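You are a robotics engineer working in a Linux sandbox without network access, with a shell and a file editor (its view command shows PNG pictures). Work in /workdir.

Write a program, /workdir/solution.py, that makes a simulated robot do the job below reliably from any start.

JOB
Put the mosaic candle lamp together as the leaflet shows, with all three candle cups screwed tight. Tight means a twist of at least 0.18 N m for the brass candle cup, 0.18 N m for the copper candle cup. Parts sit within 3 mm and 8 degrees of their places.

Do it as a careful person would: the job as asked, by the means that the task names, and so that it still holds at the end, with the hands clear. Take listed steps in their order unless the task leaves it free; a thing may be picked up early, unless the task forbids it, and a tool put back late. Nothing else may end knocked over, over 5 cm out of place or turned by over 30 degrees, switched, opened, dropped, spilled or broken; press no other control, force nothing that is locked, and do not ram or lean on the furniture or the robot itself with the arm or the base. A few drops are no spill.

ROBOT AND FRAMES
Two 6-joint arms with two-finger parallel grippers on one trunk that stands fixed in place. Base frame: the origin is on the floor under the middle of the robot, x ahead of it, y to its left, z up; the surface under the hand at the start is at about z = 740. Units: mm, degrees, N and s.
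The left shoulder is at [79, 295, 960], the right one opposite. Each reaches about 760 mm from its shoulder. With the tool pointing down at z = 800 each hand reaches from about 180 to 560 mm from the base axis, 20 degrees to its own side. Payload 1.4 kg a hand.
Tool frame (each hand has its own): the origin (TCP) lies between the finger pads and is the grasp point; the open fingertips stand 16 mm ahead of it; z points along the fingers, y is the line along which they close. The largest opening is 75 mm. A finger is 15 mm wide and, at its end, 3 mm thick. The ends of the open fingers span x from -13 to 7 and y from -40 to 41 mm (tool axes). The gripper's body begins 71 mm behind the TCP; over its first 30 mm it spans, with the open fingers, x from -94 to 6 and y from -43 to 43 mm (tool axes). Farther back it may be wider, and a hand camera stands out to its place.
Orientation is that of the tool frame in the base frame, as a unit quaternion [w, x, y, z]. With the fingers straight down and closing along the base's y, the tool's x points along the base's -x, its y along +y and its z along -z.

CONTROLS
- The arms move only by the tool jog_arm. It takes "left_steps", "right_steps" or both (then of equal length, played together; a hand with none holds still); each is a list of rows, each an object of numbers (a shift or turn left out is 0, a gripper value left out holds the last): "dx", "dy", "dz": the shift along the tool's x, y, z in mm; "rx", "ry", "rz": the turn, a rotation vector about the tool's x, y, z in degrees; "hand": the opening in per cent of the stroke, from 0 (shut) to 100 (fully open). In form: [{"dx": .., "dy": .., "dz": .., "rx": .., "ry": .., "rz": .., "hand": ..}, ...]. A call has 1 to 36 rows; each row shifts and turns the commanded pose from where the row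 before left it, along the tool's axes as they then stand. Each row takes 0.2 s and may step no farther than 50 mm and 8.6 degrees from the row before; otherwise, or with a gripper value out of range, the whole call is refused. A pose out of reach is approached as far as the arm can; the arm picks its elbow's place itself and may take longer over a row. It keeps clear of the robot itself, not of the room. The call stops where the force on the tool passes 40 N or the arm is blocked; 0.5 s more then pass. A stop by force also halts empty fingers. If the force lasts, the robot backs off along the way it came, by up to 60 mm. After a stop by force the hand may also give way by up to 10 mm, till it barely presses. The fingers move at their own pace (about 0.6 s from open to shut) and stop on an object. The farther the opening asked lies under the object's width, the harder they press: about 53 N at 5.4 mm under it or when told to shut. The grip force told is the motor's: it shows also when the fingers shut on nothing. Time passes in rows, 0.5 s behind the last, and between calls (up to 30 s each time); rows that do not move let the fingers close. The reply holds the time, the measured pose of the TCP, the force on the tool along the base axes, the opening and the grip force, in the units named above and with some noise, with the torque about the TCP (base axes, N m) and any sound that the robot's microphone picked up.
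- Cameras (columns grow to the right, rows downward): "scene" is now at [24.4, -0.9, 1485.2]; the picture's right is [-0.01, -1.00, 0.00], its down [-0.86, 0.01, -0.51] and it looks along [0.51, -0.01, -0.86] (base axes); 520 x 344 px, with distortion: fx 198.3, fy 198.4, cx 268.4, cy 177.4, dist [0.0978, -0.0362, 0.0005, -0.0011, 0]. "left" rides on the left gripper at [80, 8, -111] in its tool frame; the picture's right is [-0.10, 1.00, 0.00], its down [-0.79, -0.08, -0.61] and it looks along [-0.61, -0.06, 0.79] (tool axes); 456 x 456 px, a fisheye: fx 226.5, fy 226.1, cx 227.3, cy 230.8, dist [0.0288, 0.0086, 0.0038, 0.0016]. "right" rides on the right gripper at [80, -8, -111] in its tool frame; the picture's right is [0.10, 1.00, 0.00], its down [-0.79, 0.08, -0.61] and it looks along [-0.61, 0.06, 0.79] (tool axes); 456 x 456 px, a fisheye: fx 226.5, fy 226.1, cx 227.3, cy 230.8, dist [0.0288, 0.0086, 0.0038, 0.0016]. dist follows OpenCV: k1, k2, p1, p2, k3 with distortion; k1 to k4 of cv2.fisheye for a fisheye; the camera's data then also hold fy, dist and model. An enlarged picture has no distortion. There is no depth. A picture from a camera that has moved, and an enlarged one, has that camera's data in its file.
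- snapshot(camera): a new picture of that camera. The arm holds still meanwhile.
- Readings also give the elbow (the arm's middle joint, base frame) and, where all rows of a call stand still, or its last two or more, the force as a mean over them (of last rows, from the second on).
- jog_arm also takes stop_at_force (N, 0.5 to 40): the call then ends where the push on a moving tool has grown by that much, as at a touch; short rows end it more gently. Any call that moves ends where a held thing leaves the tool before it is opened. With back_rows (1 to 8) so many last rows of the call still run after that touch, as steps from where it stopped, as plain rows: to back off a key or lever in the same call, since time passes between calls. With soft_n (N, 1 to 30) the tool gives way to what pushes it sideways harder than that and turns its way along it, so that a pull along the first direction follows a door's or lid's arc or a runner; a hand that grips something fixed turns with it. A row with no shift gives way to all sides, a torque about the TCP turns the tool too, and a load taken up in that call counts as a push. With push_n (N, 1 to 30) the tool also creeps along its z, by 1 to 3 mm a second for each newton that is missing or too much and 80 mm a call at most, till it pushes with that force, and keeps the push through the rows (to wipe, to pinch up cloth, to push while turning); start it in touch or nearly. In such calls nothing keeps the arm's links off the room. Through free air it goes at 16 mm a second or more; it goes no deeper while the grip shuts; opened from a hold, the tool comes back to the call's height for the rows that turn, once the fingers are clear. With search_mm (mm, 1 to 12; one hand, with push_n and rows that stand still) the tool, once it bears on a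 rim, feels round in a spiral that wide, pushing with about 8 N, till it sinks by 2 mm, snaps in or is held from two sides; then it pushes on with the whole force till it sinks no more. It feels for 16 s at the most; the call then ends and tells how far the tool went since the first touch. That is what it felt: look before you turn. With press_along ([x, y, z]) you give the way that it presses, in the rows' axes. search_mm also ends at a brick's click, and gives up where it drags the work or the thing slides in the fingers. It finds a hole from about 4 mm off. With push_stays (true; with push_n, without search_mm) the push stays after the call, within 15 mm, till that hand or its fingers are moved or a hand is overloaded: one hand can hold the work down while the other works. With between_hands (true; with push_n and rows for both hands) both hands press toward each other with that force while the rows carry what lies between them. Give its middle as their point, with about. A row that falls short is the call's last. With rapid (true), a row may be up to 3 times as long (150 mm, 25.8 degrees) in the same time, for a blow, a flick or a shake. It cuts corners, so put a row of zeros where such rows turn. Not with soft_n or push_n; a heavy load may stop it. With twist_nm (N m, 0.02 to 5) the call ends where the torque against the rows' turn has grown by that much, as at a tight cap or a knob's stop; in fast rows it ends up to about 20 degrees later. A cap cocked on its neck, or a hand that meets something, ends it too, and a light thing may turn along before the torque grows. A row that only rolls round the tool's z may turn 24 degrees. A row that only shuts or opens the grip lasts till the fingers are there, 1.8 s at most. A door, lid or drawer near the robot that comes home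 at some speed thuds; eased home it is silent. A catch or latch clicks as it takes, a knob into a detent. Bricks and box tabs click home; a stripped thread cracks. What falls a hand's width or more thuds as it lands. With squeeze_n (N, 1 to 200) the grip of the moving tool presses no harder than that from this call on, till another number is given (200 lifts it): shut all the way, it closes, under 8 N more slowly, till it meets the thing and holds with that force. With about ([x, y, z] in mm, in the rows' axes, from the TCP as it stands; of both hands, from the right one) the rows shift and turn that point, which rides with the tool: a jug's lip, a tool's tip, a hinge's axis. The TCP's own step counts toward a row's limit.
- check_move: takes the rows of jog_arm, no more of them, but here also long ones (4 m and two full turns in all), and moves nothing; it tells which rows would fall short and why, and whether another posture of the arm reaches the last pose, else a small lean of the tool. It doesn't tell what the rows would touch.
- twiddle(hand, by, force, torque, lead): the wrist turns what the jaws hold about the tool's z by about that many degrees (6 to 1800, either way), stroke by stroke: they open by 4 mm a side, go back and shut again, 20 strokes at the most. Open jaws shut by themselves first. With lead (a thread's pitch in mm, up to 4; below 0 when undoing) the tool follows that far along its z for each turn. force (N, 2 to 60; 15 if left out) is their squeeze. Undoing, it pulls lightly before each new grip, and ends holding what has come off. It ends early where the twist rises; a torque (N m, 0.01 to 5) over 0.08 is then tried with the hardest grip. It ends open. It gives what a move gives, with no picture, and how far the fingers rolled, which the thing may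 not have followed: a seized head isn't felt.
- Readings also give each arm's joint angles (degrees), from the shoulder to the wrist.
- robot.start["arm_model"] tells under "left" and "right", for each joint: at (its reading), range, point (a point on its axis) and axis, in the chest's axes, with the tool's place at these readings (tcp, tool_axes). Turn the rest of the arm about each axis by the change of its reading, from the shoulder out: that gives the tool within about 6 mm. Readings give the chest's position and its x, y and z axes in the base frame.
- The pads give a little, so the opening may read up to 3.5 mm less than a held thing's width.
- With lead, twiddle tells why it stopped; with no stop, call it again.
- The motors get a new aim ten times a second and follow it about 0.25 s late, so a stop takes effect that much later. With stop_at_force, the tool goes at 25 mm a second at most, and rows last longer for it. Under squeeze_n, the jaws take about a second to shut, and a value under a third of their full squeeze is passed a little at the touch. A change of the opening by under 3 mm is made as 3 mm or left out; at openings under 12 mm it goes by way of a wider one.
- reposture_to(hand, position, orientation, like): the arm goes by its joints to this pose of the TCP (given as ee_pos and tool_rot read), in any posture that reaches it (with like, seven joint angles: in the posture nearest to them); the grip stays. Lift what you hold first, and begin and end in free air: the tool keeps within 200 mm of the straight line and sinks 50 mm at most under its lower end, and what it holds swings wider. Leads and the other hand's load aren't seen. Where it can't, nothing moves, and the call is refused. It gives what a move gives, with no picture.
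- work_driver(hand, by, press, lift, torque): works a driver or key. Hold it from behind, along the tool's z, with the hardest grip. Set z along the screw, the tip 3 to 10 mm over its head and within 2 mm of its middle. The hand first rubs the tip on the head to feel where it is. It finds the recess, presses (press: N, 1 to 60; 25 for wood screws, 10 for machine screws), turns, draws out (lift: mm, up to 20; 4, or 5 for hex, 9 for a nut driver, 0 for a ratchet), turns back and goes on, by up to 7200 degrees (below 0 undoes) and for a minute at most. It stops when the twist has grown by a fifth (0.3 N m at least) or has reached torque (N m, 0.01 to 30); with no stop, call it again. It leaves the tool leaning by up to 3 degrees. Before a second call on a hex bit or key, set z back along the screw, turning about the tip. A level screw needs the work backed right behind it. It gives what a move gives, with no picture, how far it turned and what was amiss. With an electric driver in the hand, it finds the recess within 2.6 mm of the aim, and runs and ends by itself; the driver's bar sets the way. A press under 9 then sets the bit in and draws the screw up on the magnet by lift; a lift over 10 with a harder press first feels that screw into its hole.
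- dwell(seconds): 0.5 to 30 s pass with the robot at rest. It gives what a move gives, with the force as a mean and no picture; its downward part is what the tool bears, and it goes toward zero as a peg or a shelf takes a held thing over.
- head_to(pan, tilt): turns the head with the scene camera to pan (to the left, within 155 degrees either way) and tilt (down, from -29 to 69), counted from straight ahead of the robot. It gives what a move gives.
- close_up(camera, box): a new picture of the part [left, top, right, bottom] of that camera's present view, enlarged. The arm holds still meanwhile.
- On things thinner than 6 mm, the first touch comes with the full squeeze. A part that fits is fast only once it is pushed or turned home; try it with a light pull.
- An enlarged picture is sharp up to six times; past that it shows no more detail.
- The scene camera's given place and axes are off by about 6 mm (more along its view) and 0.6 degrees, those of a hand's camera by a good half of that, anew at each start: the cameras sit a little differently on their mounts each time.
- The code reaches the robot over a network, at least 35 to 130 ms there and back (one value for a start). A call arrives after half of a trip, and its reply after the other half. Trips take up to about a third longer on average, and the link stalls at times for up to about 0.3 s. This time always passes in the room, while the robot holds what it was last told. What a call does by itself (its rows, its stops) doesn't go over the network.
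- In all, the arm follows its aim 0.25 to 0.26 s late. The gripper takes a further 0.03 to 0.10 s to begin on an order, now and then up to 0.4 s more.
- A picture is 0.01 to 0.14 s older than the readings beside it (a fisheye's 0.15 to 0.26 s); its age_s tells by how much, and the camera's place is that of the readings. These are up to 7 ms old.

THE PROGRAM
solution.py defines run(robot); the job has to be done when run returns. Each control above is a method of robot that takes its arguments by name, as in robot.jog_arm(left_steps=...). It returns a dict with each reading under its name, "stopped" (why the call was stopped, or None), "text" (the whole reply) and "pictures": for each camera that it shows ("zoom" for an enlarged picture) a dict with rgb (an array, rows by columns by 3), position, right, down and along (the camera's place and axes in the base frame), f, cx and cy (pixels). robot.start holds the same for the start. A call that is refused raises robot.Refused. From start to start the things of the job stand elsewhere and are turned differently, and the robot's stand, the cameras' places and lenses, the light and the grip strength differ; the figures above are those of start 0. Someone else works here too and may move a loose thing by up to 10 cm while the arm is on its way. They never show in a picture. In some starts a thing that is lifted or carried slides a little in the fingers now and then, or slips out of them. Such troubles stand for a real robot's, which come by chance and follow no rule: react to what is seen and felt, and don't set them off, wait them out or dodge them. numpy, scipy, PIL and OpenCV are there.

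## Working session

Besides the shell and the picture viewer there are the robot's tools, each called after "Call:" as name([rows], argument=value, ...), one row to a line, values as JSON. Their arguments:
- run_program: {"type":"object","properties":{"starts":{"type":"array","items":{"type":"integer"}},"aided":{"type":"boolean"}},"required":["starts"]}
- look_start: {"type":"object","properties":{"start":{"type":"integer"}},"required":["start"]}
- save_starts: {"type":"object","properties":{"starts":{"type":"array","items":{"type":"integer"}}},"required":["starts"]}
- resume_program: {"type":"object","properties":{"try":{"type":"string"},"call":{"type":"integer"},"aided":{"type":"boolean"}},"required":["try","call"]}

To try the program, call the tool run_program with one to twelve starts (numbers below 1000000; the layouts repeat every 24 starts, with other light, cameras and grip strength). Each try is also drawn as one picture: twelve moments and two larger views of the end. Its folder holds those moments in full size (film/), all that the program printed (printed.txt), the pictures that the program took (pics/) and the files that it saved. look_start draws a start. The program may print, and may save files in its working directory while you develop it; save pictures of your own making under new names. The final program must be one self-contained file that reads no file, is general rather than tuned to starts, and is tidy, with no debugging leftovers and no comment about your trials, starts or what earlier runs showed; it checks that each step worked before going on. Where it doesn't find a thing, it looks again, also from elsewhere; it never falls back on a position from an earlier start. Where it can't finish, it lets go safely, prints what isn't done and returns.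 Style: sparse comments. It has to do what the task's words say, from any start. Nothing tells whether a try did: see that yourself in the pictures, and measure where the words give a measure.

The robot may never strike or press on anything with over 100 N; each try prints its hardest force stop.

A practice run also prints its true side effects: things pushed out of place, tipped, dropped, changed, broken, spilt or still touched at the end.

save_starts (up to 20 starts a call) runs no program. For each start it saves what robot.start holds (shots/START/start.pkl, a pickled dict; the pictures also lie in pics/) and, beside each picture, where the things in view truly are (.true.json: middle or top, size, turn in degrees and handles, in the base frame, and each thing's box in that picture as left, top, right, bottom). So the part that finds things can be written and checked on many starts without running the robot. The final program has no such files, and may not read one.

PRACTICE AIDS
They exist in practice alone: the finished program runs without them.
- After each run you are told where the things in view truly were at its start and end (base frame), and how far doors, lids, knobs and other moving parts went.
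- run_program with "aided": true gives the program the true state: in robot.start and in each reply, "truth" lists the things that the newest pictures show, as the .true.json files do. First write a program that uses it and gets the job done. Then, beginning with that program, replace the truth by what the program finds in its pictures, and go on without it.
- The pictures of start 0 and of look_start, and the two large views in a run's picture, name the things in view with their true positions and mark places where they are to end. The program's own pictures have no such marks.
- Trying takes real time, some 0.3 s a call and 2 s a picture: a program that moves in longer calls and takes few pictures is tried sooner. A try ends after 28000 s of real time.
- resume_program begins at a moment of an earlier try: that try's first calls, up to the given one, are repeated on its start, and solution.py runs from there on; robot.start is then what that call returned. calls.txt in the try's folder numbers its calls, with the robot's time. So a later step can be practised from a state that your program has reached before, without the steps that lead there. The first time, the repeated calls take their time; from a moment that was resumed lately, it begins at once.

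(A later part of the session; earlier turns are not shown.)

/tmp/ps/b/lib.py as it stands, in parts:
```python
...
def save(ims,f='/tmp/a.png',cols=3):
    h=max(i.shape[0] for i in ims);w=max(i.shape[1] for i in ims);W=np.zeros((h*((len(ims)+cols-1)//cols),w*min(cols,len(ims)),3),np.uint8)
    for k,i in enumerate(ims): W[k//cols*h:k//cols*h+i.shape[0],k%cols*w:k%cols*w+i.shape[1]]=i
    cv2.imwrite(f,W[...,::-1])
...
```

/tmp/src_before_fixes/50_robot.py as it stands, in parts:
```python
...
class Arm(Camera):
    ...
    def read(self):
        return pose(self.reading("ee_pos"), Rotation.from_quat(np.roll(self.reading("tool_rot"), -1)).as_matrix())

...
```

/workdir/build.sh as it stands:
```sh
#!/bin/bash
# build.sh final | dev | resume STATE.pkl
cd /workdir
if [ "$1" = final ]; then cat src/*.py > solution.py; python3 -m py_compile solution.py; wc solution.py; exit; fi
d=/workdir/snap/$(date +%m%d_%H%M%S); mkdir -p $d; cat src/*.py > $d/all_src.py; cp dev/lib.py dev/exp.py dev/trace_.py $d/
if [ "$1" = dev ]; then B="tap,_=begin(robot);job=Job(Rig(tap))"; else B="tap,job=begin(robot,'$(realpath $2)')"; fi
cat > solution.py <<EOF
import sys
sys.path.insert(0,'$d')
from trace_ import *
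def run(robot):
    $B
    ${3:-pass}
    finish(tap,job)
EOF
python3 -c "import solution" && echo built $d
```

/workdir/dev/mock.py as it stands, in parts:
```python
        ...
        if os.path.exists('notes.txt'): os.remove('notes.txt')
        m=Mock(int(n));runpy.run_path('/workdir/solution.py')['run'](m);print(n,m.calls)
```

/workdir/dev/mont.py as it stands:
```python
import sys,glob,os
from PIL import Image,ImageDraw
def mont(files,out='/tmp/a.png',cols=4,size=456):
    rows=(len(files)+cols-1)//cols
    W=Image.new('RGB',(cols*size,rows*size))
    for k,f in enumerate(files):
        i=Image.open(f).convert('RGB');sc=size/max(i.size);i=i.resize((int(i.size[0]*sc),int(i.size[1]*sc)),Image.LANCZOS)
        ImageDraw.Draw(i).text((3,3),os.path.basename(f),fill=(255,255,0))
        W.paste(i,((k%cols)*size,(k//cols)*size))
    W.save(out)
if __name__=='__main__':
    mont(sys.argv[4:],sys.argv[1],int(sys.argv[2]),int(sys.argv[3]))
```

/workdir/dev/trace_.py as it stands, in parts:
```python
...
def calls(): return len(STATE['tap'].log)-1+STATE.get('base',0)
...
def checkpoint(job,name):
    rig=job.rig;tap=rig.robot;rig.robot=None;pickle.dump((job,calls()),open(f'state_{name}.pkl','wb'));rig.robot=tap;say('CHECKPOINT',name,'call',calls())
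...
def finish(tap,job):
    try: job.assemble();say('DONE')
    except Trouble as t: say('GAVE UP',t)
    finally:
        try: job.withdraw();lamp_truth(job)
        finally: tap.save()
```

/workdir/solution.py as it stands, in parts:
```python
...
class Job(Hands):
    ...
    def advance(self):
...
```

```bash
cd /workdir && awk '$2>690 && $2<900 && $4!="jog_arm"' runs/030_start20/calls.txt | awk '{printf "%s:%s:%s ",$1,$2,substr($4,1,2)}'; echo; python3 - <<'EOF'
import glob,os
L=[l.split() for l in open('/workdir/runs/030_start20/calls.txt') if l[0].isdigit()]
P=[l for l in L if l[3] in('close_up','snapshot')]
F=sorted((f for f in glob.glob('/workdir/runs/030_start20/pics/*.png') if not os.path.basename(f).startswith('000')),key=lambda f:int(os.path.basename(f).split('_')[0]))
print(len(P),len(F))
S=[f for l,f in zip(P,F) if 690<float(l[1])<880]
print([(l[0],os.path.basename(f)[:3]) for l,f in zip(P,F) if 690<float(l[1])<880])
os.system('python3 /workdir/dev/mont.py /tmp/m.png 6 300 '+' '.join(S[:36]))
EOF
```

```text
587:849.4:cl 588:849.6:cl 589:849.7:cl 595:856.2:cl 596:856.3:cl 597:856.5:cl 598:857.3:cl 599:857.4:cl 602:865.6:he 603:866.6:dw 604:866.8:sn 605:866.8:cl 606:866.9:cl 607:867.2:cl 608:867.3:cl 609:867.3:cl 610:867.4:cl 612:875.5:cl 613:875.9:cl 616:883.9:he 617:885.2:dw 618:885.2:sn 619:885.3:cl 620:885.4:cl 621:885.5:cl 622:885.6:cl 623:885.6:cl 624:885.7:cl 626:894.0:cl 627:894.5:cl 
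280 280
[('587', '637'), ('588', '638'), ('589', '639'), ('595', '645'), ('596', '646'), ('597', '647'), ('598', '648'), ('599', '649'), ('604', '654'), ('605', '655'), ('606', '656'), ('607', '657'), ('608', '658'), ('609', '659'), ('610', '660'), ('612', '662'), ('613', '663')]
```

View /tmp/m.png

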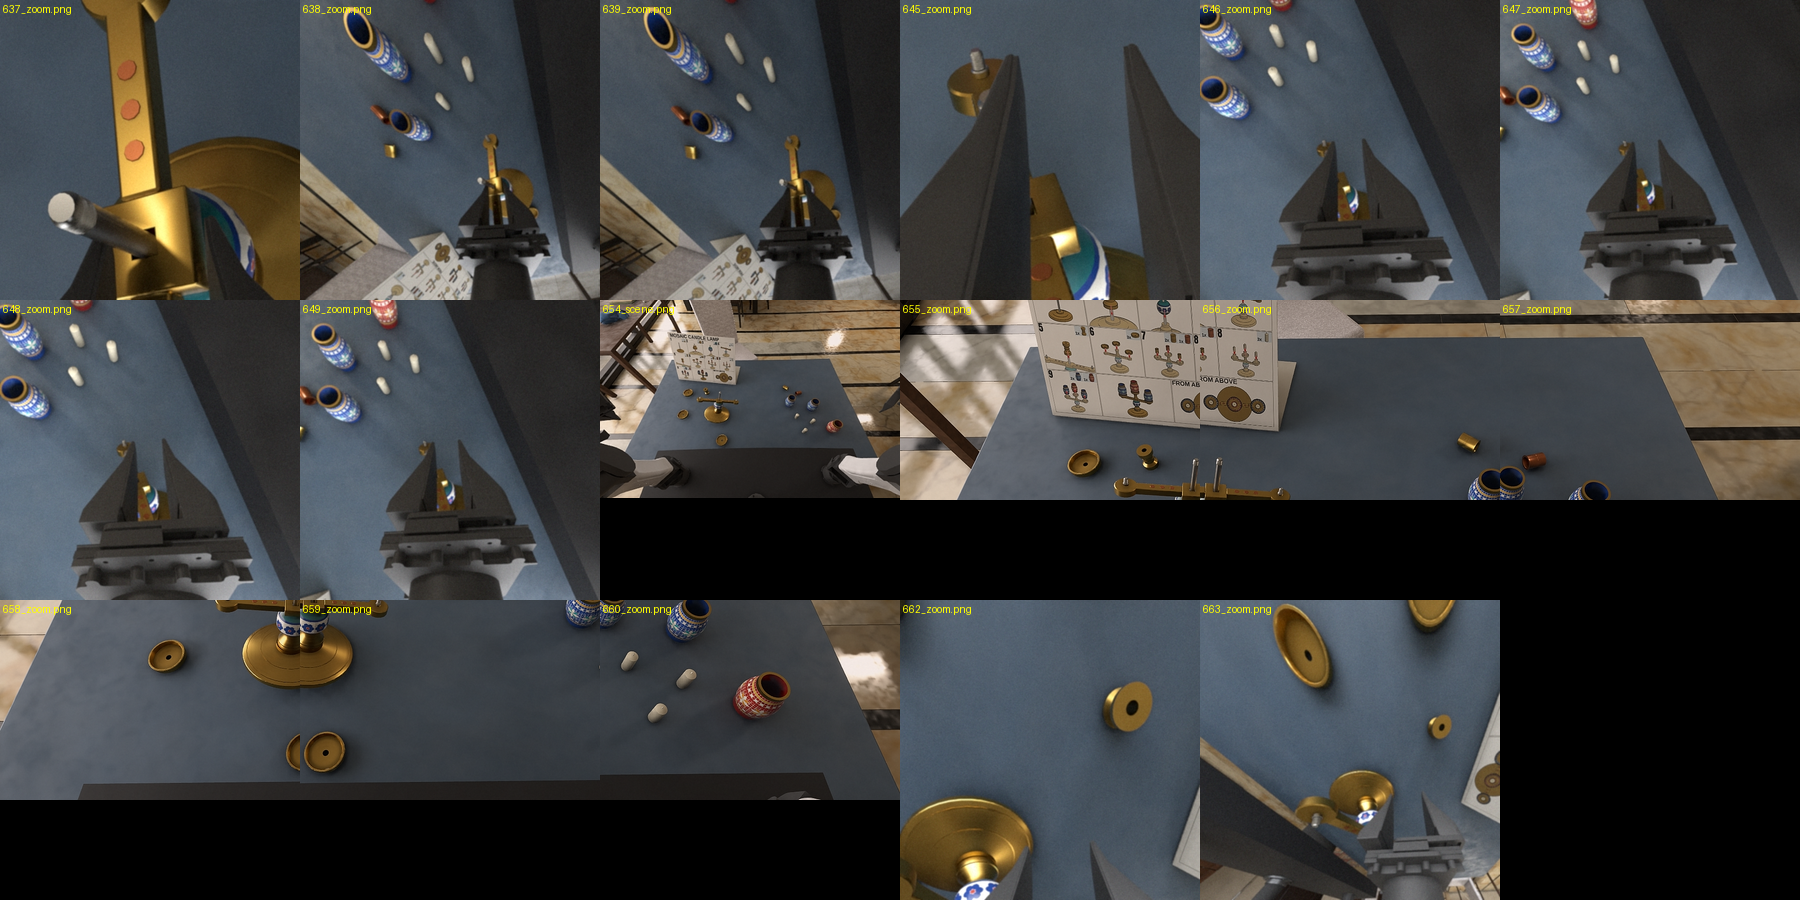

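```bash
cd /workdir && cat > dev/pics.py <<'EOF'
"""pics.py RUN t0 t1 [cols size]: montage of the pictures taken in that time"""
import glob,os,sys
R=glob.glob('/workdir/runs/%s*'%sys.argv[1])[0];a,b=float(sys.argv[2]),float(sys.argv[3])
L=[l.split() for l in open(R+'/calls.txt') if l[0].isdigit()]
P=[l for l in L if l[3] in('close_up','snapshot')]
F=sorted((f for f in glob.glob(R+'/pics/*.png') if not os.path.basename(f).startswith('000')),key=lambda f:int(os.path.basename(f).split('_')[0]))
S=[f for l,f in zip(P,F) if a<float(l[1])<b]
print([(l[0],l[1],os.path.basename(f)[:4]) for l,f in zip(P,F) if a<float(l[1])<b])
os.system('python3 /workdir/dev/mont.py /tmp/m.png %s '%(' '.join(sys.argv[4:6]) or '6 300')+' '.join(S[:36]))
EOF
python3 dev/pics.py 030_start20 500 700
```

```text
[('334', '501.3', '374_'), ('336', '505.9', '376_'), ('337', '506.1', '377_'), ('339', '509.3', '379_'), ('340', '509.4', '380_'), ('343', '520.3', '383_'), ('344', '520.5', '384_'), ('346', '522.3', '386_'), ('348', '523.8', '388_'), ('354', '531.7', '395_'), ('356', '538.0', '397_'), ('357', '538.2', '398_'), ('362', '542.8', '403_'), ('363', '542.9', '404_'), ('396', '584.5', '439_'), ('397', '584.6', '440_'), ('400', '596.9', '443_'), ('401', '597.1', '444_'), ('404', '599.9', '447_'), ('406', '601.5', '449_'), ('414', '611.4', '457_'), ('416', '614.5', '459_'), ('417', '614.6', '460_'), ('421', '618.2', '465_'), ('422', '618.3', '466_'), ('446', '657.7', '491_'), ('447', '657.8', '492_'), ('450', '667.3', '495_'), ('451', '667.7', '496_'), ('454', '670.6', '499_'), ('456', '672.1', '501_'), ('463', '681.1', '508_'), ('465', '684.7', '511_'), ('466', '684.8', '512_'), ('471', '689.5', '517_'), ('472', '689.7', '518_')]
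```

View /tmp/m.png

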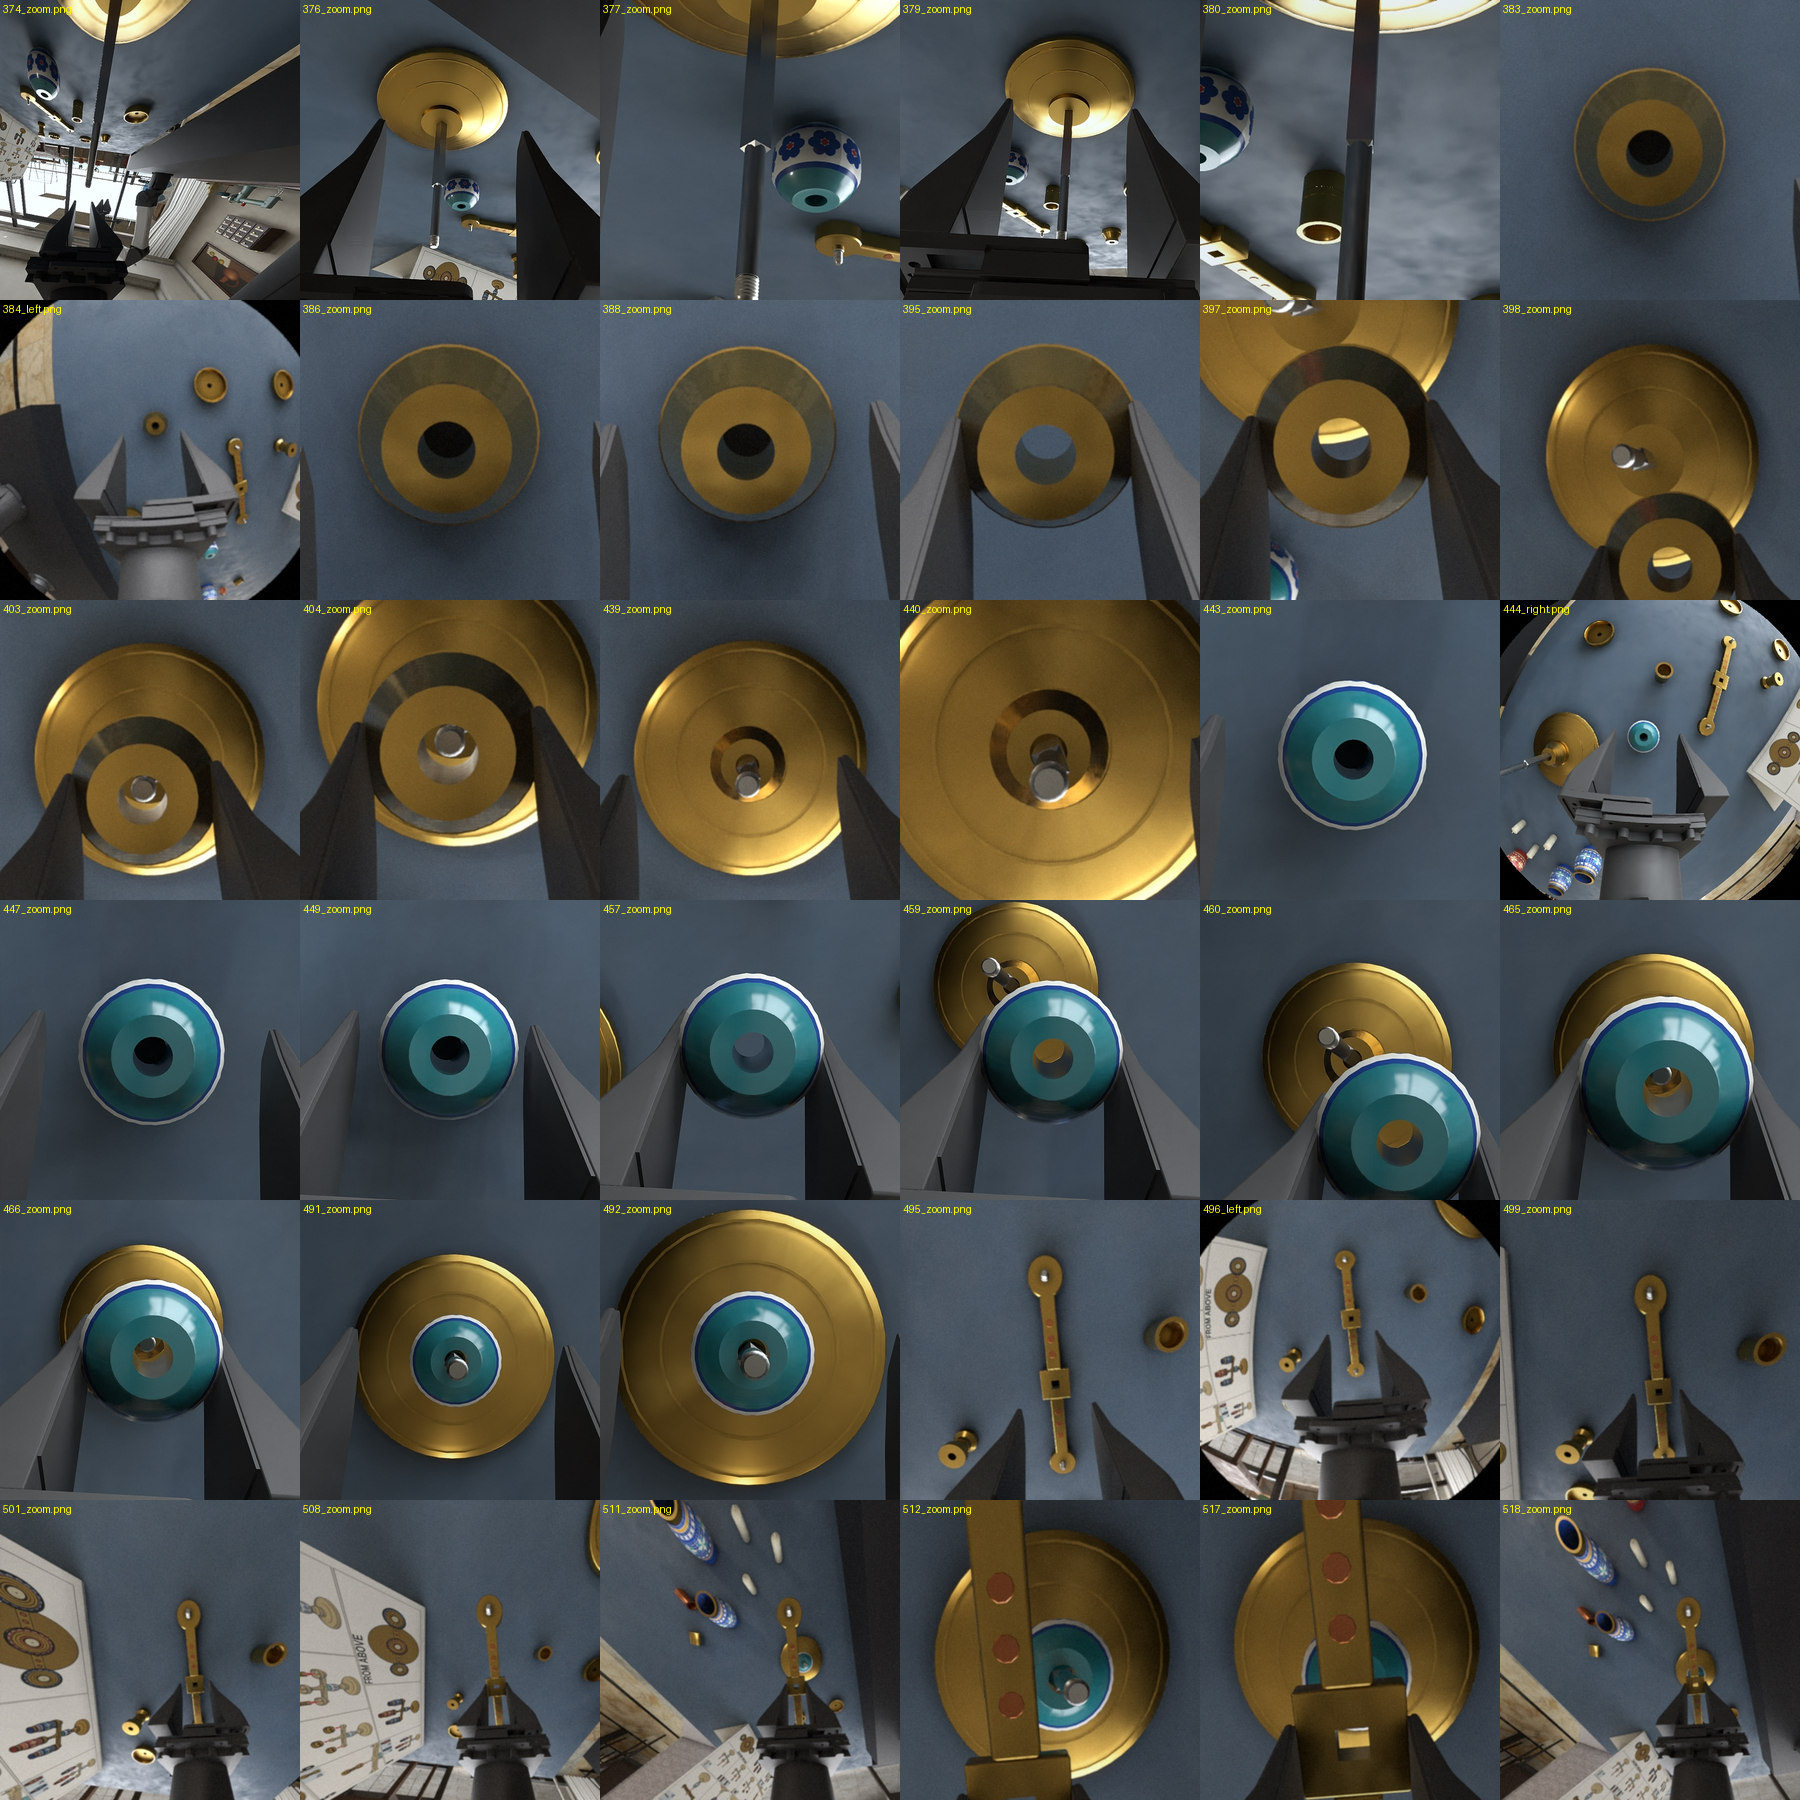

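```bash
cd /workdir && pkill -f plansim; cp solution.py /workdir/sol_v030.py; ./build.sh dev && python3 - <<'EOF'
s=open('/workdir/solution.py').read()
s=s.replace("    finish(tap,job)","""    try:
        while job.uncalibrated or job.stale: job.advance()
        checkpoint(job,'00u0')
    finally: tap.save()""")
open('/workdir/solution.py','w').write(s)
EOF
grep -h -E "^  square|^  slid|took gap [0-9]\.|took gap 1[01]\." runs/02[789]_start*/notes.txt | grep -v "slid z[-0-9]* t[0-9] F[0-9]*,-*[0-9] | z[-0-9]* t[0-9] F[0-9]*,-*[0-3] | z[-0-9]* t[0-9] F[0-9]*,-*[0-3] " | sed 's/slid.*goal/slid goal/; s/array(\[[^]]*\])//' | cut -c1-120 | paste - - - - | cut -c1-260
```

```text
built /workdir/snap/1227_123711
  square -21.32699825566299 (, 158.0, 0)	  square -21.39911126201262 (, 158.0, 0)	  square -21.398121149296273 (, 158.0, 0)	  square -21.273091069887435 (, 158.0, 0)
  square -21.54267946256565 (, 158.0, 0)	  square -21.3196137933991 (, 158.0, 0)	  square -21.286239309636823 (, 158.0, 0)	  square -21.226796935723023 (, 158.0, 0)
  square -21.108432302946213 (, 158.0, 0)	  square -21.18977234566088 (, 158.0, 0)	  square 128.97133766078989 (, -141.0, 0)	  square 90.56005049995461 (, -90.0, 0)
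  took gap 7.8 truth (, -90.0, 0)	  slid goal [290.  60.] 75.56005049995463 is [289.04  53.71] (, -104.0, 0)	  square 163.4494003399561 (, -104.0, 0)	  square 7.06367954791798 (, 7.0, 0)
  square 96.79302629815919 (, 7.0, 0)	  took gap 7.7 truth (, 7.0, 0)	  slid goal [290.  -0.] 81.79302629815919 is [288.42  -8.07] (, -10.0, 0)	  square -105.45813332282559 (, -10.0, 0)
  took gap 4.4 truth (, -79.0, 0)	  square 50.1409441988306 (, 140.0, 0)	  square -129.817062602056 (, 140.0, 0)	  took gap 7.8 truth (, 140.0, 0)
  slid goal [290.  30.] -84.81706260205598 is [286.4   25.19] (, -175.0, 0)	  square 5.532344976464281 (, -175.0, 0)	  square 1.3576455963810825 (, 1.0, 0)	  took gap 8.0 truth (, 1.0, 0)
  slid goal [290.   0.] 1.3576455963810827 is [288.17  -2.3 ] (, 0.0, 0)	  square 90.47772376207162 (, 0.0, 0)	  square 3.164123879260808 (, 92.0, 0)	  square 92.64706573439399 (, 92.0, 0)
  took gap 9.0 truth (, 92.0, 0)	  slid goal [310. -30.] 137.647065734394 is [308.89 -32.47] (, 148.0, 0)	  square 148.11220247899368 (, 148.0, 0)	  square -11.792129953063503 (, -16.0, 0)
  square 73.96984829782905 (, -16.0, 0)	  square 164.6269175147011 (, -16.0, 0)	  took gap 9.7 truth (, -16.0, 0)	  slid goal [290. -30.] -165.3730824852989 is [288.88 -32.39] (, -4.0, 0)
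  square -94.25892954084534 (, -4.0, 0)	  square 68.45180505957741 (, 158.0, 0)	  took gap 7.8 truth (, 158.0, 0)	  slid goal [270.  30.] 68.45180505957741 is [244.14  -7.83] (, 157.0, 0)
  square 67.00193691807137 (, 157.0, 0)	  took gap 4.8 truth (, 91.0, 0)	  square 127.03862580800627 (, -141.0, 0)	  took gap 7.8 truth (, -141.0, 0)
  slid goal [290.  -0.] 172.03862580800626 is [275.32 -21.56] (, -100.0, 0)	  square -10.187307120719405 (, -100.0, 0)	  square 91.00300938037843 (, -90.0, 0)	  took gap 7.8 truth (, -90.0, 0)
  slid goal [290.  60.] 91.00300938037843 is [278.49  43.27] (, -92.0, 0)	  square 88.19164164241076 (, -92.0, 0)	  square 72.82096987286614 (, 162.0, 0)	  took gap 7.8 truth (, 162.0, 0)
  slid goal [290.   0.] 27.82096987286614 is [264.96  27.38] (, 119.0, 0)	  square 119.26496490253982 (, 119.0, 0)	  square 8.924528492935478 (, -172.0, 0)	  took gap 8.6 truth (, -172.0, 0)
  slid goal [290. -30.] -6.075471507064521 is [277.14 -16.15] (, -173.0, 0)	  square 6.939700535304433 (, -173.0, 0)	  took gap 7.0 truth (, -93.0, 0)	  square 21.31927047578266 (, 21.0, 0)
  took gap 7.8 truth (, 21.0, 0)	  slid goal [270.  30.] -23.680729524217345 is [271.02  45.11] (, -21.0, 0)	  square -15.306412717761745 (, -21.0, 0)	  slid goal [553.86 228.9 ] 66.60531825135746 is [553.84 230.65] (, -112.0, 0)
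  square 1.4004445372274053 (, 1.0, 0)	  took gap 7.7 truth (, 1.0, 0)	  slid goal [290.   0.] 1.4004445372274048 is [279.07  18.61] (, 6.0, 0)	  square 7.310398615277634 (, 6.0, 0)
  square 87.4128405927728 (, -92.0, 0)	  took gap 7.9 truth (, -92.0, 0)	  slid goal [290.  -0.] 57.4128405927728 is [294.33  15.9 ] (, -122.0, 0)	  square 58.316509256812246 (, -122.0, 0)
  square 12.653111801034894 (, -77.0, 0)	  took gap 7.8 truth (, -77.0, 0)	  slid goal [290. -60.] 27.6531118010349 is [295.54 -80.56] (, -61.0, 0)	  square 117.61763609561946 (, -61.0, 0)
  square 0.9930733398907483 (, -90.0, 0)	  took gap 7.7 truth (, -90.0, 0)	  slid goal [330.  30.] 45.99307333989075 is [305.48   3.86] (, -43.0, 0)	  square 136.08287603071687 (, -43.0, 0)
  square 106.30713237473577 (, -74.0, 0)	  took gap 7.8 truth (, -73.0, 0)	  slid goal [290.   0.] 91.30713237473579 is [279.23   9.01] (, -84.0, 0)	  square 96.52926814566355 (, -84.0, 0)
  square -2.7973837310123075 (, -93.0, 0)	  square 86.52727011120868 (, -93.0, 0)	  took gap 7.8 truth (, -93.0, 0)	  slid goal [290.  30.] 131.52727011120868 is [295.97  16.6 ] (, -47.0, 0)
  square -137.2393276900261 (, -47.0, 0)	  square 78.92218230680167 (, -101.0, 0)	  took gap 7.7 truth (, -101.0, 0)	  slid goal [290.  -0.] 93.92218230680167 is [279.46 -13.46] (, -90.0, 0)
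  square -179.9318713993467 (, -90.0, 0)	  square 3.429215782584888 (, 3.0, 0)	  took gap 8.8 truth (, 3.0, 0)	  slid goal [290.   0.] 48.4292157825849 is [260.21 -34.88] (, 58.0, 0)
  square 148.42696161433696 (, 58.0, 0)	  took gap 6.8 truth (, -84.0, 0)	  square 23.75527275211208 (, -66.0, 0)	  took gap 7.9 truth (, -66.0, 0)
  slid goal [290.   0.] -6.2447272478879166 is [281.48  14.36] (, -92.0, 0)	  square 88.60954659243662 (, -92.0, 0)	  square 90.75899785502028 (, -90.0, 0)	  square 2.742889689703267 (, -87.0, 0)
  took gap 7.8 truth (, -87.0, 0)	  slid goal [290.  30.] 2.742889689703266 is [278.8   46.87] (, -82.0, 0)	  square 97.71387182901863 (, -82.0, 0)	
```

Call:
run_program(starts=[20,21,22,23,42,5,8], aided=true)

```text
start 20: the program ran to its end; ended at 94 s after 50 calls; force stops 0; side effects: none; picture: runs/031_start20/film.png
truly, at the start (base frame, mm): lamp foot middle [733.0, -63.0, 826.0], turned -25.0 degrees; brass bell middle [507.0, 45.0, 753.0], turned 39.0 degrees; painted ball middle [415.0, 74.0, 762.0], turned 93.0 degrees; arm bar middle [471.0, 244.0, 752.0], turned 106.0 degrees; brass column middle [565.0, 332.0, 762.0], turned -87.0 degrees; drip pan middle [233.0, 188.0, 746.0], turned -59.0 degrees; short candle middle [325.0, -17.0, 761.0], turned 22.0 degrees; blue mosaic shade middle [538.0, -112.0, 780.0], turned 2.0 degrees; drip pan middle [397.0, 444.0, 746.0], turned 63.0 degrees; short candle middle [368.0, -252.0, 761.0], turned 118.0 degrees; blue mosaic shade middle [467.0, -226.0, 780.0], turned 65.0 degrees; drip pan middle [563.0, 457.0, 746.0], turned 60.0 degrees; short candle middle [605.0, 2.0, 761.0], turned 71.0 degrees; red mosaic shade middle [308.0, -179.0, 780.0], turned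 130.0 degrees; brass candle cup middle [597.0, -217.0, 754.0], turned 50.0 degrees; brass candle cup middle [370.0, 17.0, 754.0], turned -3.0 degrees
truly, at the end (base frame, mm): lamp foot middle [733.0, -63.0, 826.0], turned -25.0 degrees; brass bell middle [507.0, 45.0, 753.0], turned 39.0 degrees; painted ball middle [415.0, 74.0, 762.0], turned 93.0 degrees; arm bar middle [471.0, 244.0, 752.0], turned 106.0 degrees; brass column middle [565.0, 332.0, 762.0], turned -87.0 degrees; drip pan middle [233.0, 188.0, 746.0], turned -59.0 degrees; short candle middle [325.0, -17.0, 761.0], turned 22.0 degrees; blue mosaic shade middle [538.0, -112.0, 780.0], turned 2.0 degrees; drip pan middle [397.0, 444.0, 746.0], turned 63.0 degrees; short candle middle [368.0, -252.0, 761.0], turned 118.0 degrees; blue mosaic shade middle [467.0, -226.0, 780.0], turned 65.0 degrees; drip pan middle [563.0, 457.0, 746.0], turned 60.0 degrees; short candle middle [605.0, 2.0, 761.0], turned 71.0 degrees; red mosaic shade middle [308.0, -179.0, 780.0], turned 130.0 degrees; brass candle cup middle [597.0, -217.0, 754.0], turned 50.0 degrees; brass candle cup middle [370.0, 17.0, 754.0], turned -3.0 degrees

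start 21: the program ran to its end; ended at 95 s after 54 calls; force stops 0; side effects: none; picture: runs/031_start21/film.png
truly, at the start (base frame, mm): lamp foot middle [634.0, 32.0, 826.0], turned 122.0 degrees; brass bell middle [436.0, 169.0, 753.0], turned 15.0 degrees; painted ball middle [415.0, 437.0, 762.0], turned 42.0 degrees; arm bar middle [635.0, 283.0, 752.0], turned -99.0 degrees; brass column middle [347.0, 6.0, 762.0], turned -9.0 degrees; drip pan middle [257.0, 240.0, 746.0], turned 145.0 degrees; short candle middle [498.0, 8.0, 761.0], turned -167.0 degrees; blue mosaic shade middle [343.0, -136.0, 780.0], turned 110.0 degrees; drip pan middle [448.0, 291.0, 746.0], turned -168.0 degrees; short candle middle [500.0, 148.0, 761.0], turned 23.0 degrees; blue mosaic shade middle [510.0, -156.0, 780.0], turned -146.0 degrees; drip pan middle [304.0, 347.0, 746.0], turned -55.0 degrees; short candle middle [431.0, 26.0, 761.0], turned -143.0 degrees; red mosaic shade middle [598.0, -290.0, 780.0], turned 168.0 degrees; brass candle cup middle [427.0, -123.0, 754.0], turned -46.0 degrees; brass candle cup middle [378.0, -384.0, 754.0], turned 53.0 degrees
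truly, at the end (base frame, mm): lamp foot middle [634.0, 32.0, 826.0], turned 122.0 degrees; brass bell middle [436.0, 169.0, 753.0], turned 15.0 degrees; painted ball middle [415.0, 437.0, 762.0], turned 42.0 degrees; arm bar middle [635.0, 283.0, 752.0], turned -99.0 degrees; brass column middle [347.0, 6.0, 762.0], turned -9.0 degrees; drip pan middle [257.0, 240.0, 746.0], turned 145.0 degrees; short candle middle [498.0, 8.0, 761.0], turned -167.0 degrees; blue mosaic shade middle [343.0, -136.0, 780.0], turned 110.0 degrees; drip pan middle [448.0, 291.0, 746.0], turned -168.0 degrees; short candle middle [500.0, 148.0, 761.0], turned 23.0 degrees; blue mosaic shade middle [510.0, -156.0, 780.0], turned -146.0 degrees; drip pan middle [304.0, 347.0, 746.0], turned -55.0 degrees; short candle middle [431.0, 26.0, 761.0], turned -143.0 degrees; red mosaic shade middle [598.0, -290.0, 780.0], turned 168.0 degrees; brass candle cup middle [427.0, -123.0, 754.0], turned -46.0 degrees; brass candle cup middle [378.0, -384.0, 754.0], turned 53.0 degrees

start 22: the program ran to its end; ended at 103 s after 63 calls; force stops 0; side effects: none; picture: runs/031_start22/film.png
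truly, at the start (base frame, mm): lamp foot middle [332.0, 139.0, 826.0], turned -75.0 degrees; brass bell middle [363.0, -115.0, 753.0], turned 0.0 degrees; painted ball middle [438.0, 302.0, 762.0], turned -85.0 degrees; arm bar middle [655.0, 281.0, 752.0], turned -95.0 degrees; brass column middle [577.0, -20.0, 762.0], turned -100.0 degrees; drip pan middle [559.0, 259.0, 746.0], turned 93.0 degrees; short candle middle [506.0, -44.0, 761.0], turned -113.0 degrees; blue mosaic shade middle [479.0, -443.0, 780.0], turned -43.0 degrees; drip pan middle [320.0, 320.0, 746.0], turned 136.0 degrees; short candle middle [504.0, 42.0, 761.0], turned -47.0 degrees; blue mosaic shade middle [659.0, -187.0, 780.0], turned 28.0 degrees; drip pan middle [477.0, 414.0, 746.0], turned -131.0 degrees; short candle middle [365.0, -37.0, 761.0], turned -6.0 degrees; red mosaic shade middle [483.0, -304.0, 780.0], turned -27.0 degrees; brass candle cup middle [463.0, -217.0, 754.0], turned -96.0 degrees; brass candle cup middle [578.0, -224.0, 754.0], turned -145.0 degrees
truly, at the end (base frame, mm): lamp foot middle [332.0, 139.0, 826.0], turned -75.0 degrees; brass bell middle [363.0, -115.0, 753.0], turned 0.0 degrees; painted ball middle [438.0, 302.0, 762.0], turned -85.0 degrees; arm bar middle [655.0, 281.0, 752.0], turned -95.0 degrees; brass column middle [577.0, -20.0, 762.0], turned -100.0 degrees; drip pan middle [559.0, 259.0, 746.0], turned 93.0 degrees; short candle middle [506.0, -44.0, 761.0], turned -113.0 degrees; blue mosaic shade middle [479.0, -443.0, 780.0], turned -43.0 degrees; drip pan middle [320.0, 320.0, 746.0], turned 136.0 degrees; short candle middle [504.0, 42.0, 761.0], turned -47.0 degrees; blue mosaic shade middle [659.0, -187.0, 780.0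], turned 28.0 degrees; drip pan middle [477.0, 414.0, 746.0], turned -131.0 degrees; short candle middle [365.0, -37.0, 761.0], turned -6.0 degrees; red mosaic shade middle [483.0, -304.0, 780.0], turned -27.0 degrees; brass candle cup middle [463.0, -217.0, 754.0], turned -96.0 degrees; brass candle cup middle [578.0, -224.0, 754.0], turned -145.0 degrees

start 23: the program ran to its end; ended at 128 s after 55 calls; force stops 0; side effects: none; picture: runs/031_start23/film.png
truly, at the start (base frame, mm): lamp foot middle [487.0, -252.0, 826.0], turned -130.0 degrees; brass bell middle [278.0, -206.0, 753.0], turned -159.0 degrees; painted ball middle [384.0, -119.0, 762.0], turned 148.0 degrees; arm bar middle [677.0, 10.0, 752.0], turned -43.0 degrees; brass column middle [642.0, -333.0, 762.0], turned 131.0 degrees; short candle middle [436.0, -708.0, 761.0], turned 21.0 degrees; blue mosaic shade middle [498.0, -488.0, 780.0], turned -29.0 degrees; drip pan middle [603.0, -170.0, 746.0], turned -120.0 degrees; short candle middle [189.0, -209.0, 761.0], turned 93.0 degrees; blue mosaic shade middle [334.0, -533.0, 780.0], turned 77.0 degrees; drip pan middle [451.0, 36.0, 746.0], turned -13.0 degrees; short candle middle [354.0, -447.0, 761.0], turned -168.0 degrees; red mosaic shade middle [331.0, -374.0, 780.0], turned 76.0 degrees; brass candle cup middle [174.0, -469.0, 754.0], turned 147.0 degrees; brass candle cup middle [247.0, -287.0, 754.0], turned -88.0 degrees; copper candle cup middle [186.0, -563.0, 754.0], turned -103.0 degrees
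truly, at the end (base frame, mm): lamp foot middle [487.0, -252.0, 826.0], turned -130.0 degrees; brass bell middle [278.0, -206.0, 753.0], turned -159.0 degrees; painted ball middle [384.0, -119.0, 762.0], turned 148.0 degrees; arm bar middle [677.0, 10.0, 752.0], turned -43.0 degrees; brass column middle [642.0, -333.0, 762.0], turned 131.0 degrees; drip pan middle [724.0, 81.0, 746.0], turned -77.0 degrees; short candle middle [436.0, -708.0, 761.0], turned 21.0 degrees; blue mosaic shade middle [498.0, -488.0, 780.0], turned -29.0 degrees; drip pan middle [603.0, -170.0, 746.0], turned -120.0 degrees; short candle middle [189.0, -209.0, 761.0], turned 93.0 degrees; blue mosaic shade middle [334.0, -533.0, 780.0], turned 77.0 degrees; drip pan middle [451.0, 36.0, 746.0], turned -13.0 degrees; brass candle cup middle [174.0, -469.0, 754.0], turned 147.0 degrees; brass candle cup middle [247.0, -287.0, 754.0], turned -88.0 degrees; copper candle cup middle [186.0, -563.0, 754.0], turned -103.0 degrees

start 42: the program ran to its end; ended at 86 s after 46 calls; force stops 0; side effects: none; picture: runs/031_start42/film.png
truly, at the start (base frame, mm): lamp foot middle [382.0, -8.0, 826.0], turned -101.0 degrees; brass bell middle [529.0, -83.0, 753.0], turned -80.0 degrees; painted ball middle [405.0, 461.0, 762.0], turned -101.0 degrees; arm bar middle [542.0, 297.0, 752.0], turned -109.0 degrees; brass column middle [547.0, 55.0, 762.0], turned -174.0 degrees; drip pan middle [274.0, 342.0, 746.0], turned -91.0 degrees; short candle middle [416.0, 107.0, 761.0], turned -147.0 degrees; blue mosaic shade middle [616.0, -90.0, 780.0], turned -58.0 degrees; drip pan middle [326.0, 225.0, 746.0], turned 169.0 degrees; short candle middle [485.0,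 130.0, 761.0], turned 17.0 degrees; blue mosaic shade middle [464.0, -419.0, 780.0], turned 26.0 degrees; drip pan middle [678.0, 100.0, 746.0], turned -174.0 degrees; short candle middle [518.0, -229.0, 761.0], turned -88.0 degrees; red mosaic shade middle [700.0, -194.0, 780.0], turned 55.0 degrees; brass candle cup middle [264.0, -279.0, 754.0], turned -136.0 degrees; brass candle cup middle [393.0, -193.0, 754.0], turned 135.0 degrees
truly, at the end (base frame, mm): lamp foot middle [382.0, -8.0, 826.0], turned -101.0 degrees; brass bell middle [529.0, -83.0, 753.0], turned -80.0 degrees; painted ball middle [405.0, 461.0, 762.0], turned -101.0 degrees; arm bar middle [542.0, 297.0, 752.0], turned -109.0 degrees; brass column middle [547.0, 55.0, 762.0], turned -174.0 degrees; drip pan middle [274.0, 342.0, 746.0], turned -91.0 degrees; short candle middle [416.0, 107.0, 761.0], turned -147.0 degrees; blue mosaic shade middle [616.0, -90.0, 780.0], turned -58.0 degrees; drip pan middle [326.0, 225.0, 746.0], turned 169.0 degrees; short candle middle [485.0, 130.0, 761.0], turned 17.0 degrees; blue mosaic shade middle [464.0, -419.0, 780.0], turned 26.0 degrees; drip pan middle [678.0, 100.0, 746.0], turned -174.0 degrees; short candle middle [518.0, -229.0, 761.0], turned -88.0 degrees; red mosaic shade middle [700.0, -194.0, 780.0], turned 55.0 degrees; brass candle cup middle [264.0, -279.0, 754.0], turned -136.0 degrees; brass candle cup middle [393.0, -193.0, 754.0], turned 135.0 degrees

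start 5: the program ran to its end; ended at 91 s after 51 calls; force stops 0; side effects: none; picture: runs/031_start5/film.png
truly, at the start (base frame, mm): lamp foot middle [643.0, -83.0, 826.0], turned 140.0 degrees; brass bell middle [494.0, -38.0, 753.0], turned 51.0 degrees; painted ball middle [503.0, 214.0, 762.0], turned 129.0 degrees; arm bar middle [633.0, 232.0, 752.0], turned -99.0 degrees; brass column middle [663.0, 65.0, 762.0], turned -56.0 degrees; drip pan middle [439.0, 449.0, 746.0], turned -52.0 degrees; short candle middle [436.0, 176.0, 761.0], turned 73.0 degrees; blue mosaic shade middle [287.0, -23.0, 780.0], turned 101.0 degrees; drip pan middle [325.0, 289.0, 746.0], turned 123.0 degrees; short candle middle [410.0, -246.0, 761.0], turned 7.0 degrees; blue mosaic shade middle [605.0, -402.0, 780.0], turned 60.0 degrees; drip pan middle [531.0, 98.0, 746.0], turned 149.0 degrees; short candle middle [491.0, -141.0, 761.0], turned 91.0 degrees; red mosaic shade middle [317.0, -204.0, 780.0], turned 174.0 degrees; brass candle cup middle [511.0, -316.0, 754.0], turned 18.0 degrees; brass candle cup middle [461.0, -196.0, 754.0], turned 167.0 degrees
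truly, at the end (base frame, mm): lamp foot middle [643.0, -83.0, 826.0], turned 140.0 degrees; brass bell middle [494.0, -38.0, 753.0], turned 51.0 degrees; painted ball middle [503.0, 214.0, 762.0], turned 129.0 degrees; arm bar middle [633.0, 232.0, 752.0], turned -99.0 degrees; brass column middle [663.0, 65.0, 762.0], turned -56.0 degrees; drip pan middle [439.0, 449.0, 746.0], turned -52.0 degrees; short candle middle [436.0, 176.0, 761.0], turned 73.0 degrees; blue mosaic shade middle [287.0, -23.0, 780.0], turned 101.0 degrees; drip pan middle [325.0, 289.0, 746.0], turned 123.0 degrees; short candle middle [410.0, -246.0, 761.0], turned 7.0 degrees; blue mosaic shade middle [605.0, -402.0, 780.0], turned 60.0 degrees; drip pan middle [531.0, 98.0, 746.0], turned 149.0 degrees; short candle middle [491.0, -141.0, 761.0], turned 91.0 degrees; red mosaic shade middle [317.0, -204.0, 780.0], turned 174.0 degrees; brass candle cup middle [511.0, -316.0, 754.0], turned 18.0 degrees; brass candle cup middle [461.0, -196.0, 754.0], turned 167.0 degrees

start 8: the program ran to its end; ended at 96 s after 63 calls; force stops 0; side effects: none; picture: runs/031_start8/film.png
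truly, at the start (base frame, mm): lamp foot middle [686.0, -13.0, 826.0], turned -16.0 degrees; brass bell middle [422.0, -31.0, 753.0], turned -153.0 degrees; painted ball middle [543.0, 51.0, 762.0], turned -175.0 degrees; arm bar middle [641.0, 314.0, 752.0], turned -94.0 degrees; brass column middle [444.0, 195.0, 762.0], turned -169.0 degrees; drip pan middle [437.0, 339.0, 746.0], turned -122.0 degrees; short candle middle [444.0, 50.0, 761.0], turned -67.0 degrees; blue mosaic shade middle [406.0, -220.0, 780.0], turned -130.0 degrees; drip pan middle [549.0, 172.0, 746.0], turned -111.0 degrees; short candle middle [561.0, -101.0, 761.0], turned 57.0 degrees; blue mosaic shade middle [283.0, -60.0, 780.0], turned -46.0 degrees; drip pan middle [309.0, 150.0, 746.0], turned 175.0 degrees; short candle middle [517.0, -380.0, 761.0], turned -1.0 degrees; red mosaic shade middle [387.0, -345.0, 780.0], turned 179.0 degrees; brass candle cup middle [406.0, 109.0, 754.0], turned 8.0 degrees; brass candle cup middle [495.0, -498.0, 754.0], turned -32.0 degrees
truly, at the end (base frame, mm): lamp foot middle [686.0, -13.0, 826.0], turned -16.0 degrees; brass bell middle [422.0, -31.0, 753.0], turned -153.0 degrees; painted ball middle [543.0, 51.0, 762.0], turned -175.0 degrees; arm bar middle [641.0, 314.0, 752.0], turned -94.0 degrees; brass column middle [444.0, 195.0, 762.0], turned -169.0 degrees; drip pan middle [437.0, 339.0, 746.0], turned -122.0 degrees; short candle middle [444.0, 50.0, 761.0], turned -67.0 degrees; blue mosaic shade middle [436.0, -266.0, 780.0], turned -130.0 degrees; drip pan middle [549.0, 172.0, 746.0], turned -111.0 degrees; short candle middle [561.0, -101.0, 761.0], turned 57.0 degrees; blue mosaic shade middle [283.0, -60.0, 780.0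], turned -46.0 degrees; drip pan middle [309.0, 150.0, 746.0], turned 175.0 degrees; short candle middle [517.0, -380.0, 761.0], turned -1.0 degrees; red mosaic shade middle [387.0, -345.0, 780.0], turned 179.0 degrees; brass candle cup middle [406.0, 109.0, 754.0], turned 8.0 degrees; brass candle cup middle [495.0, -498.0, 754.0], turned -32.0 degrees
```

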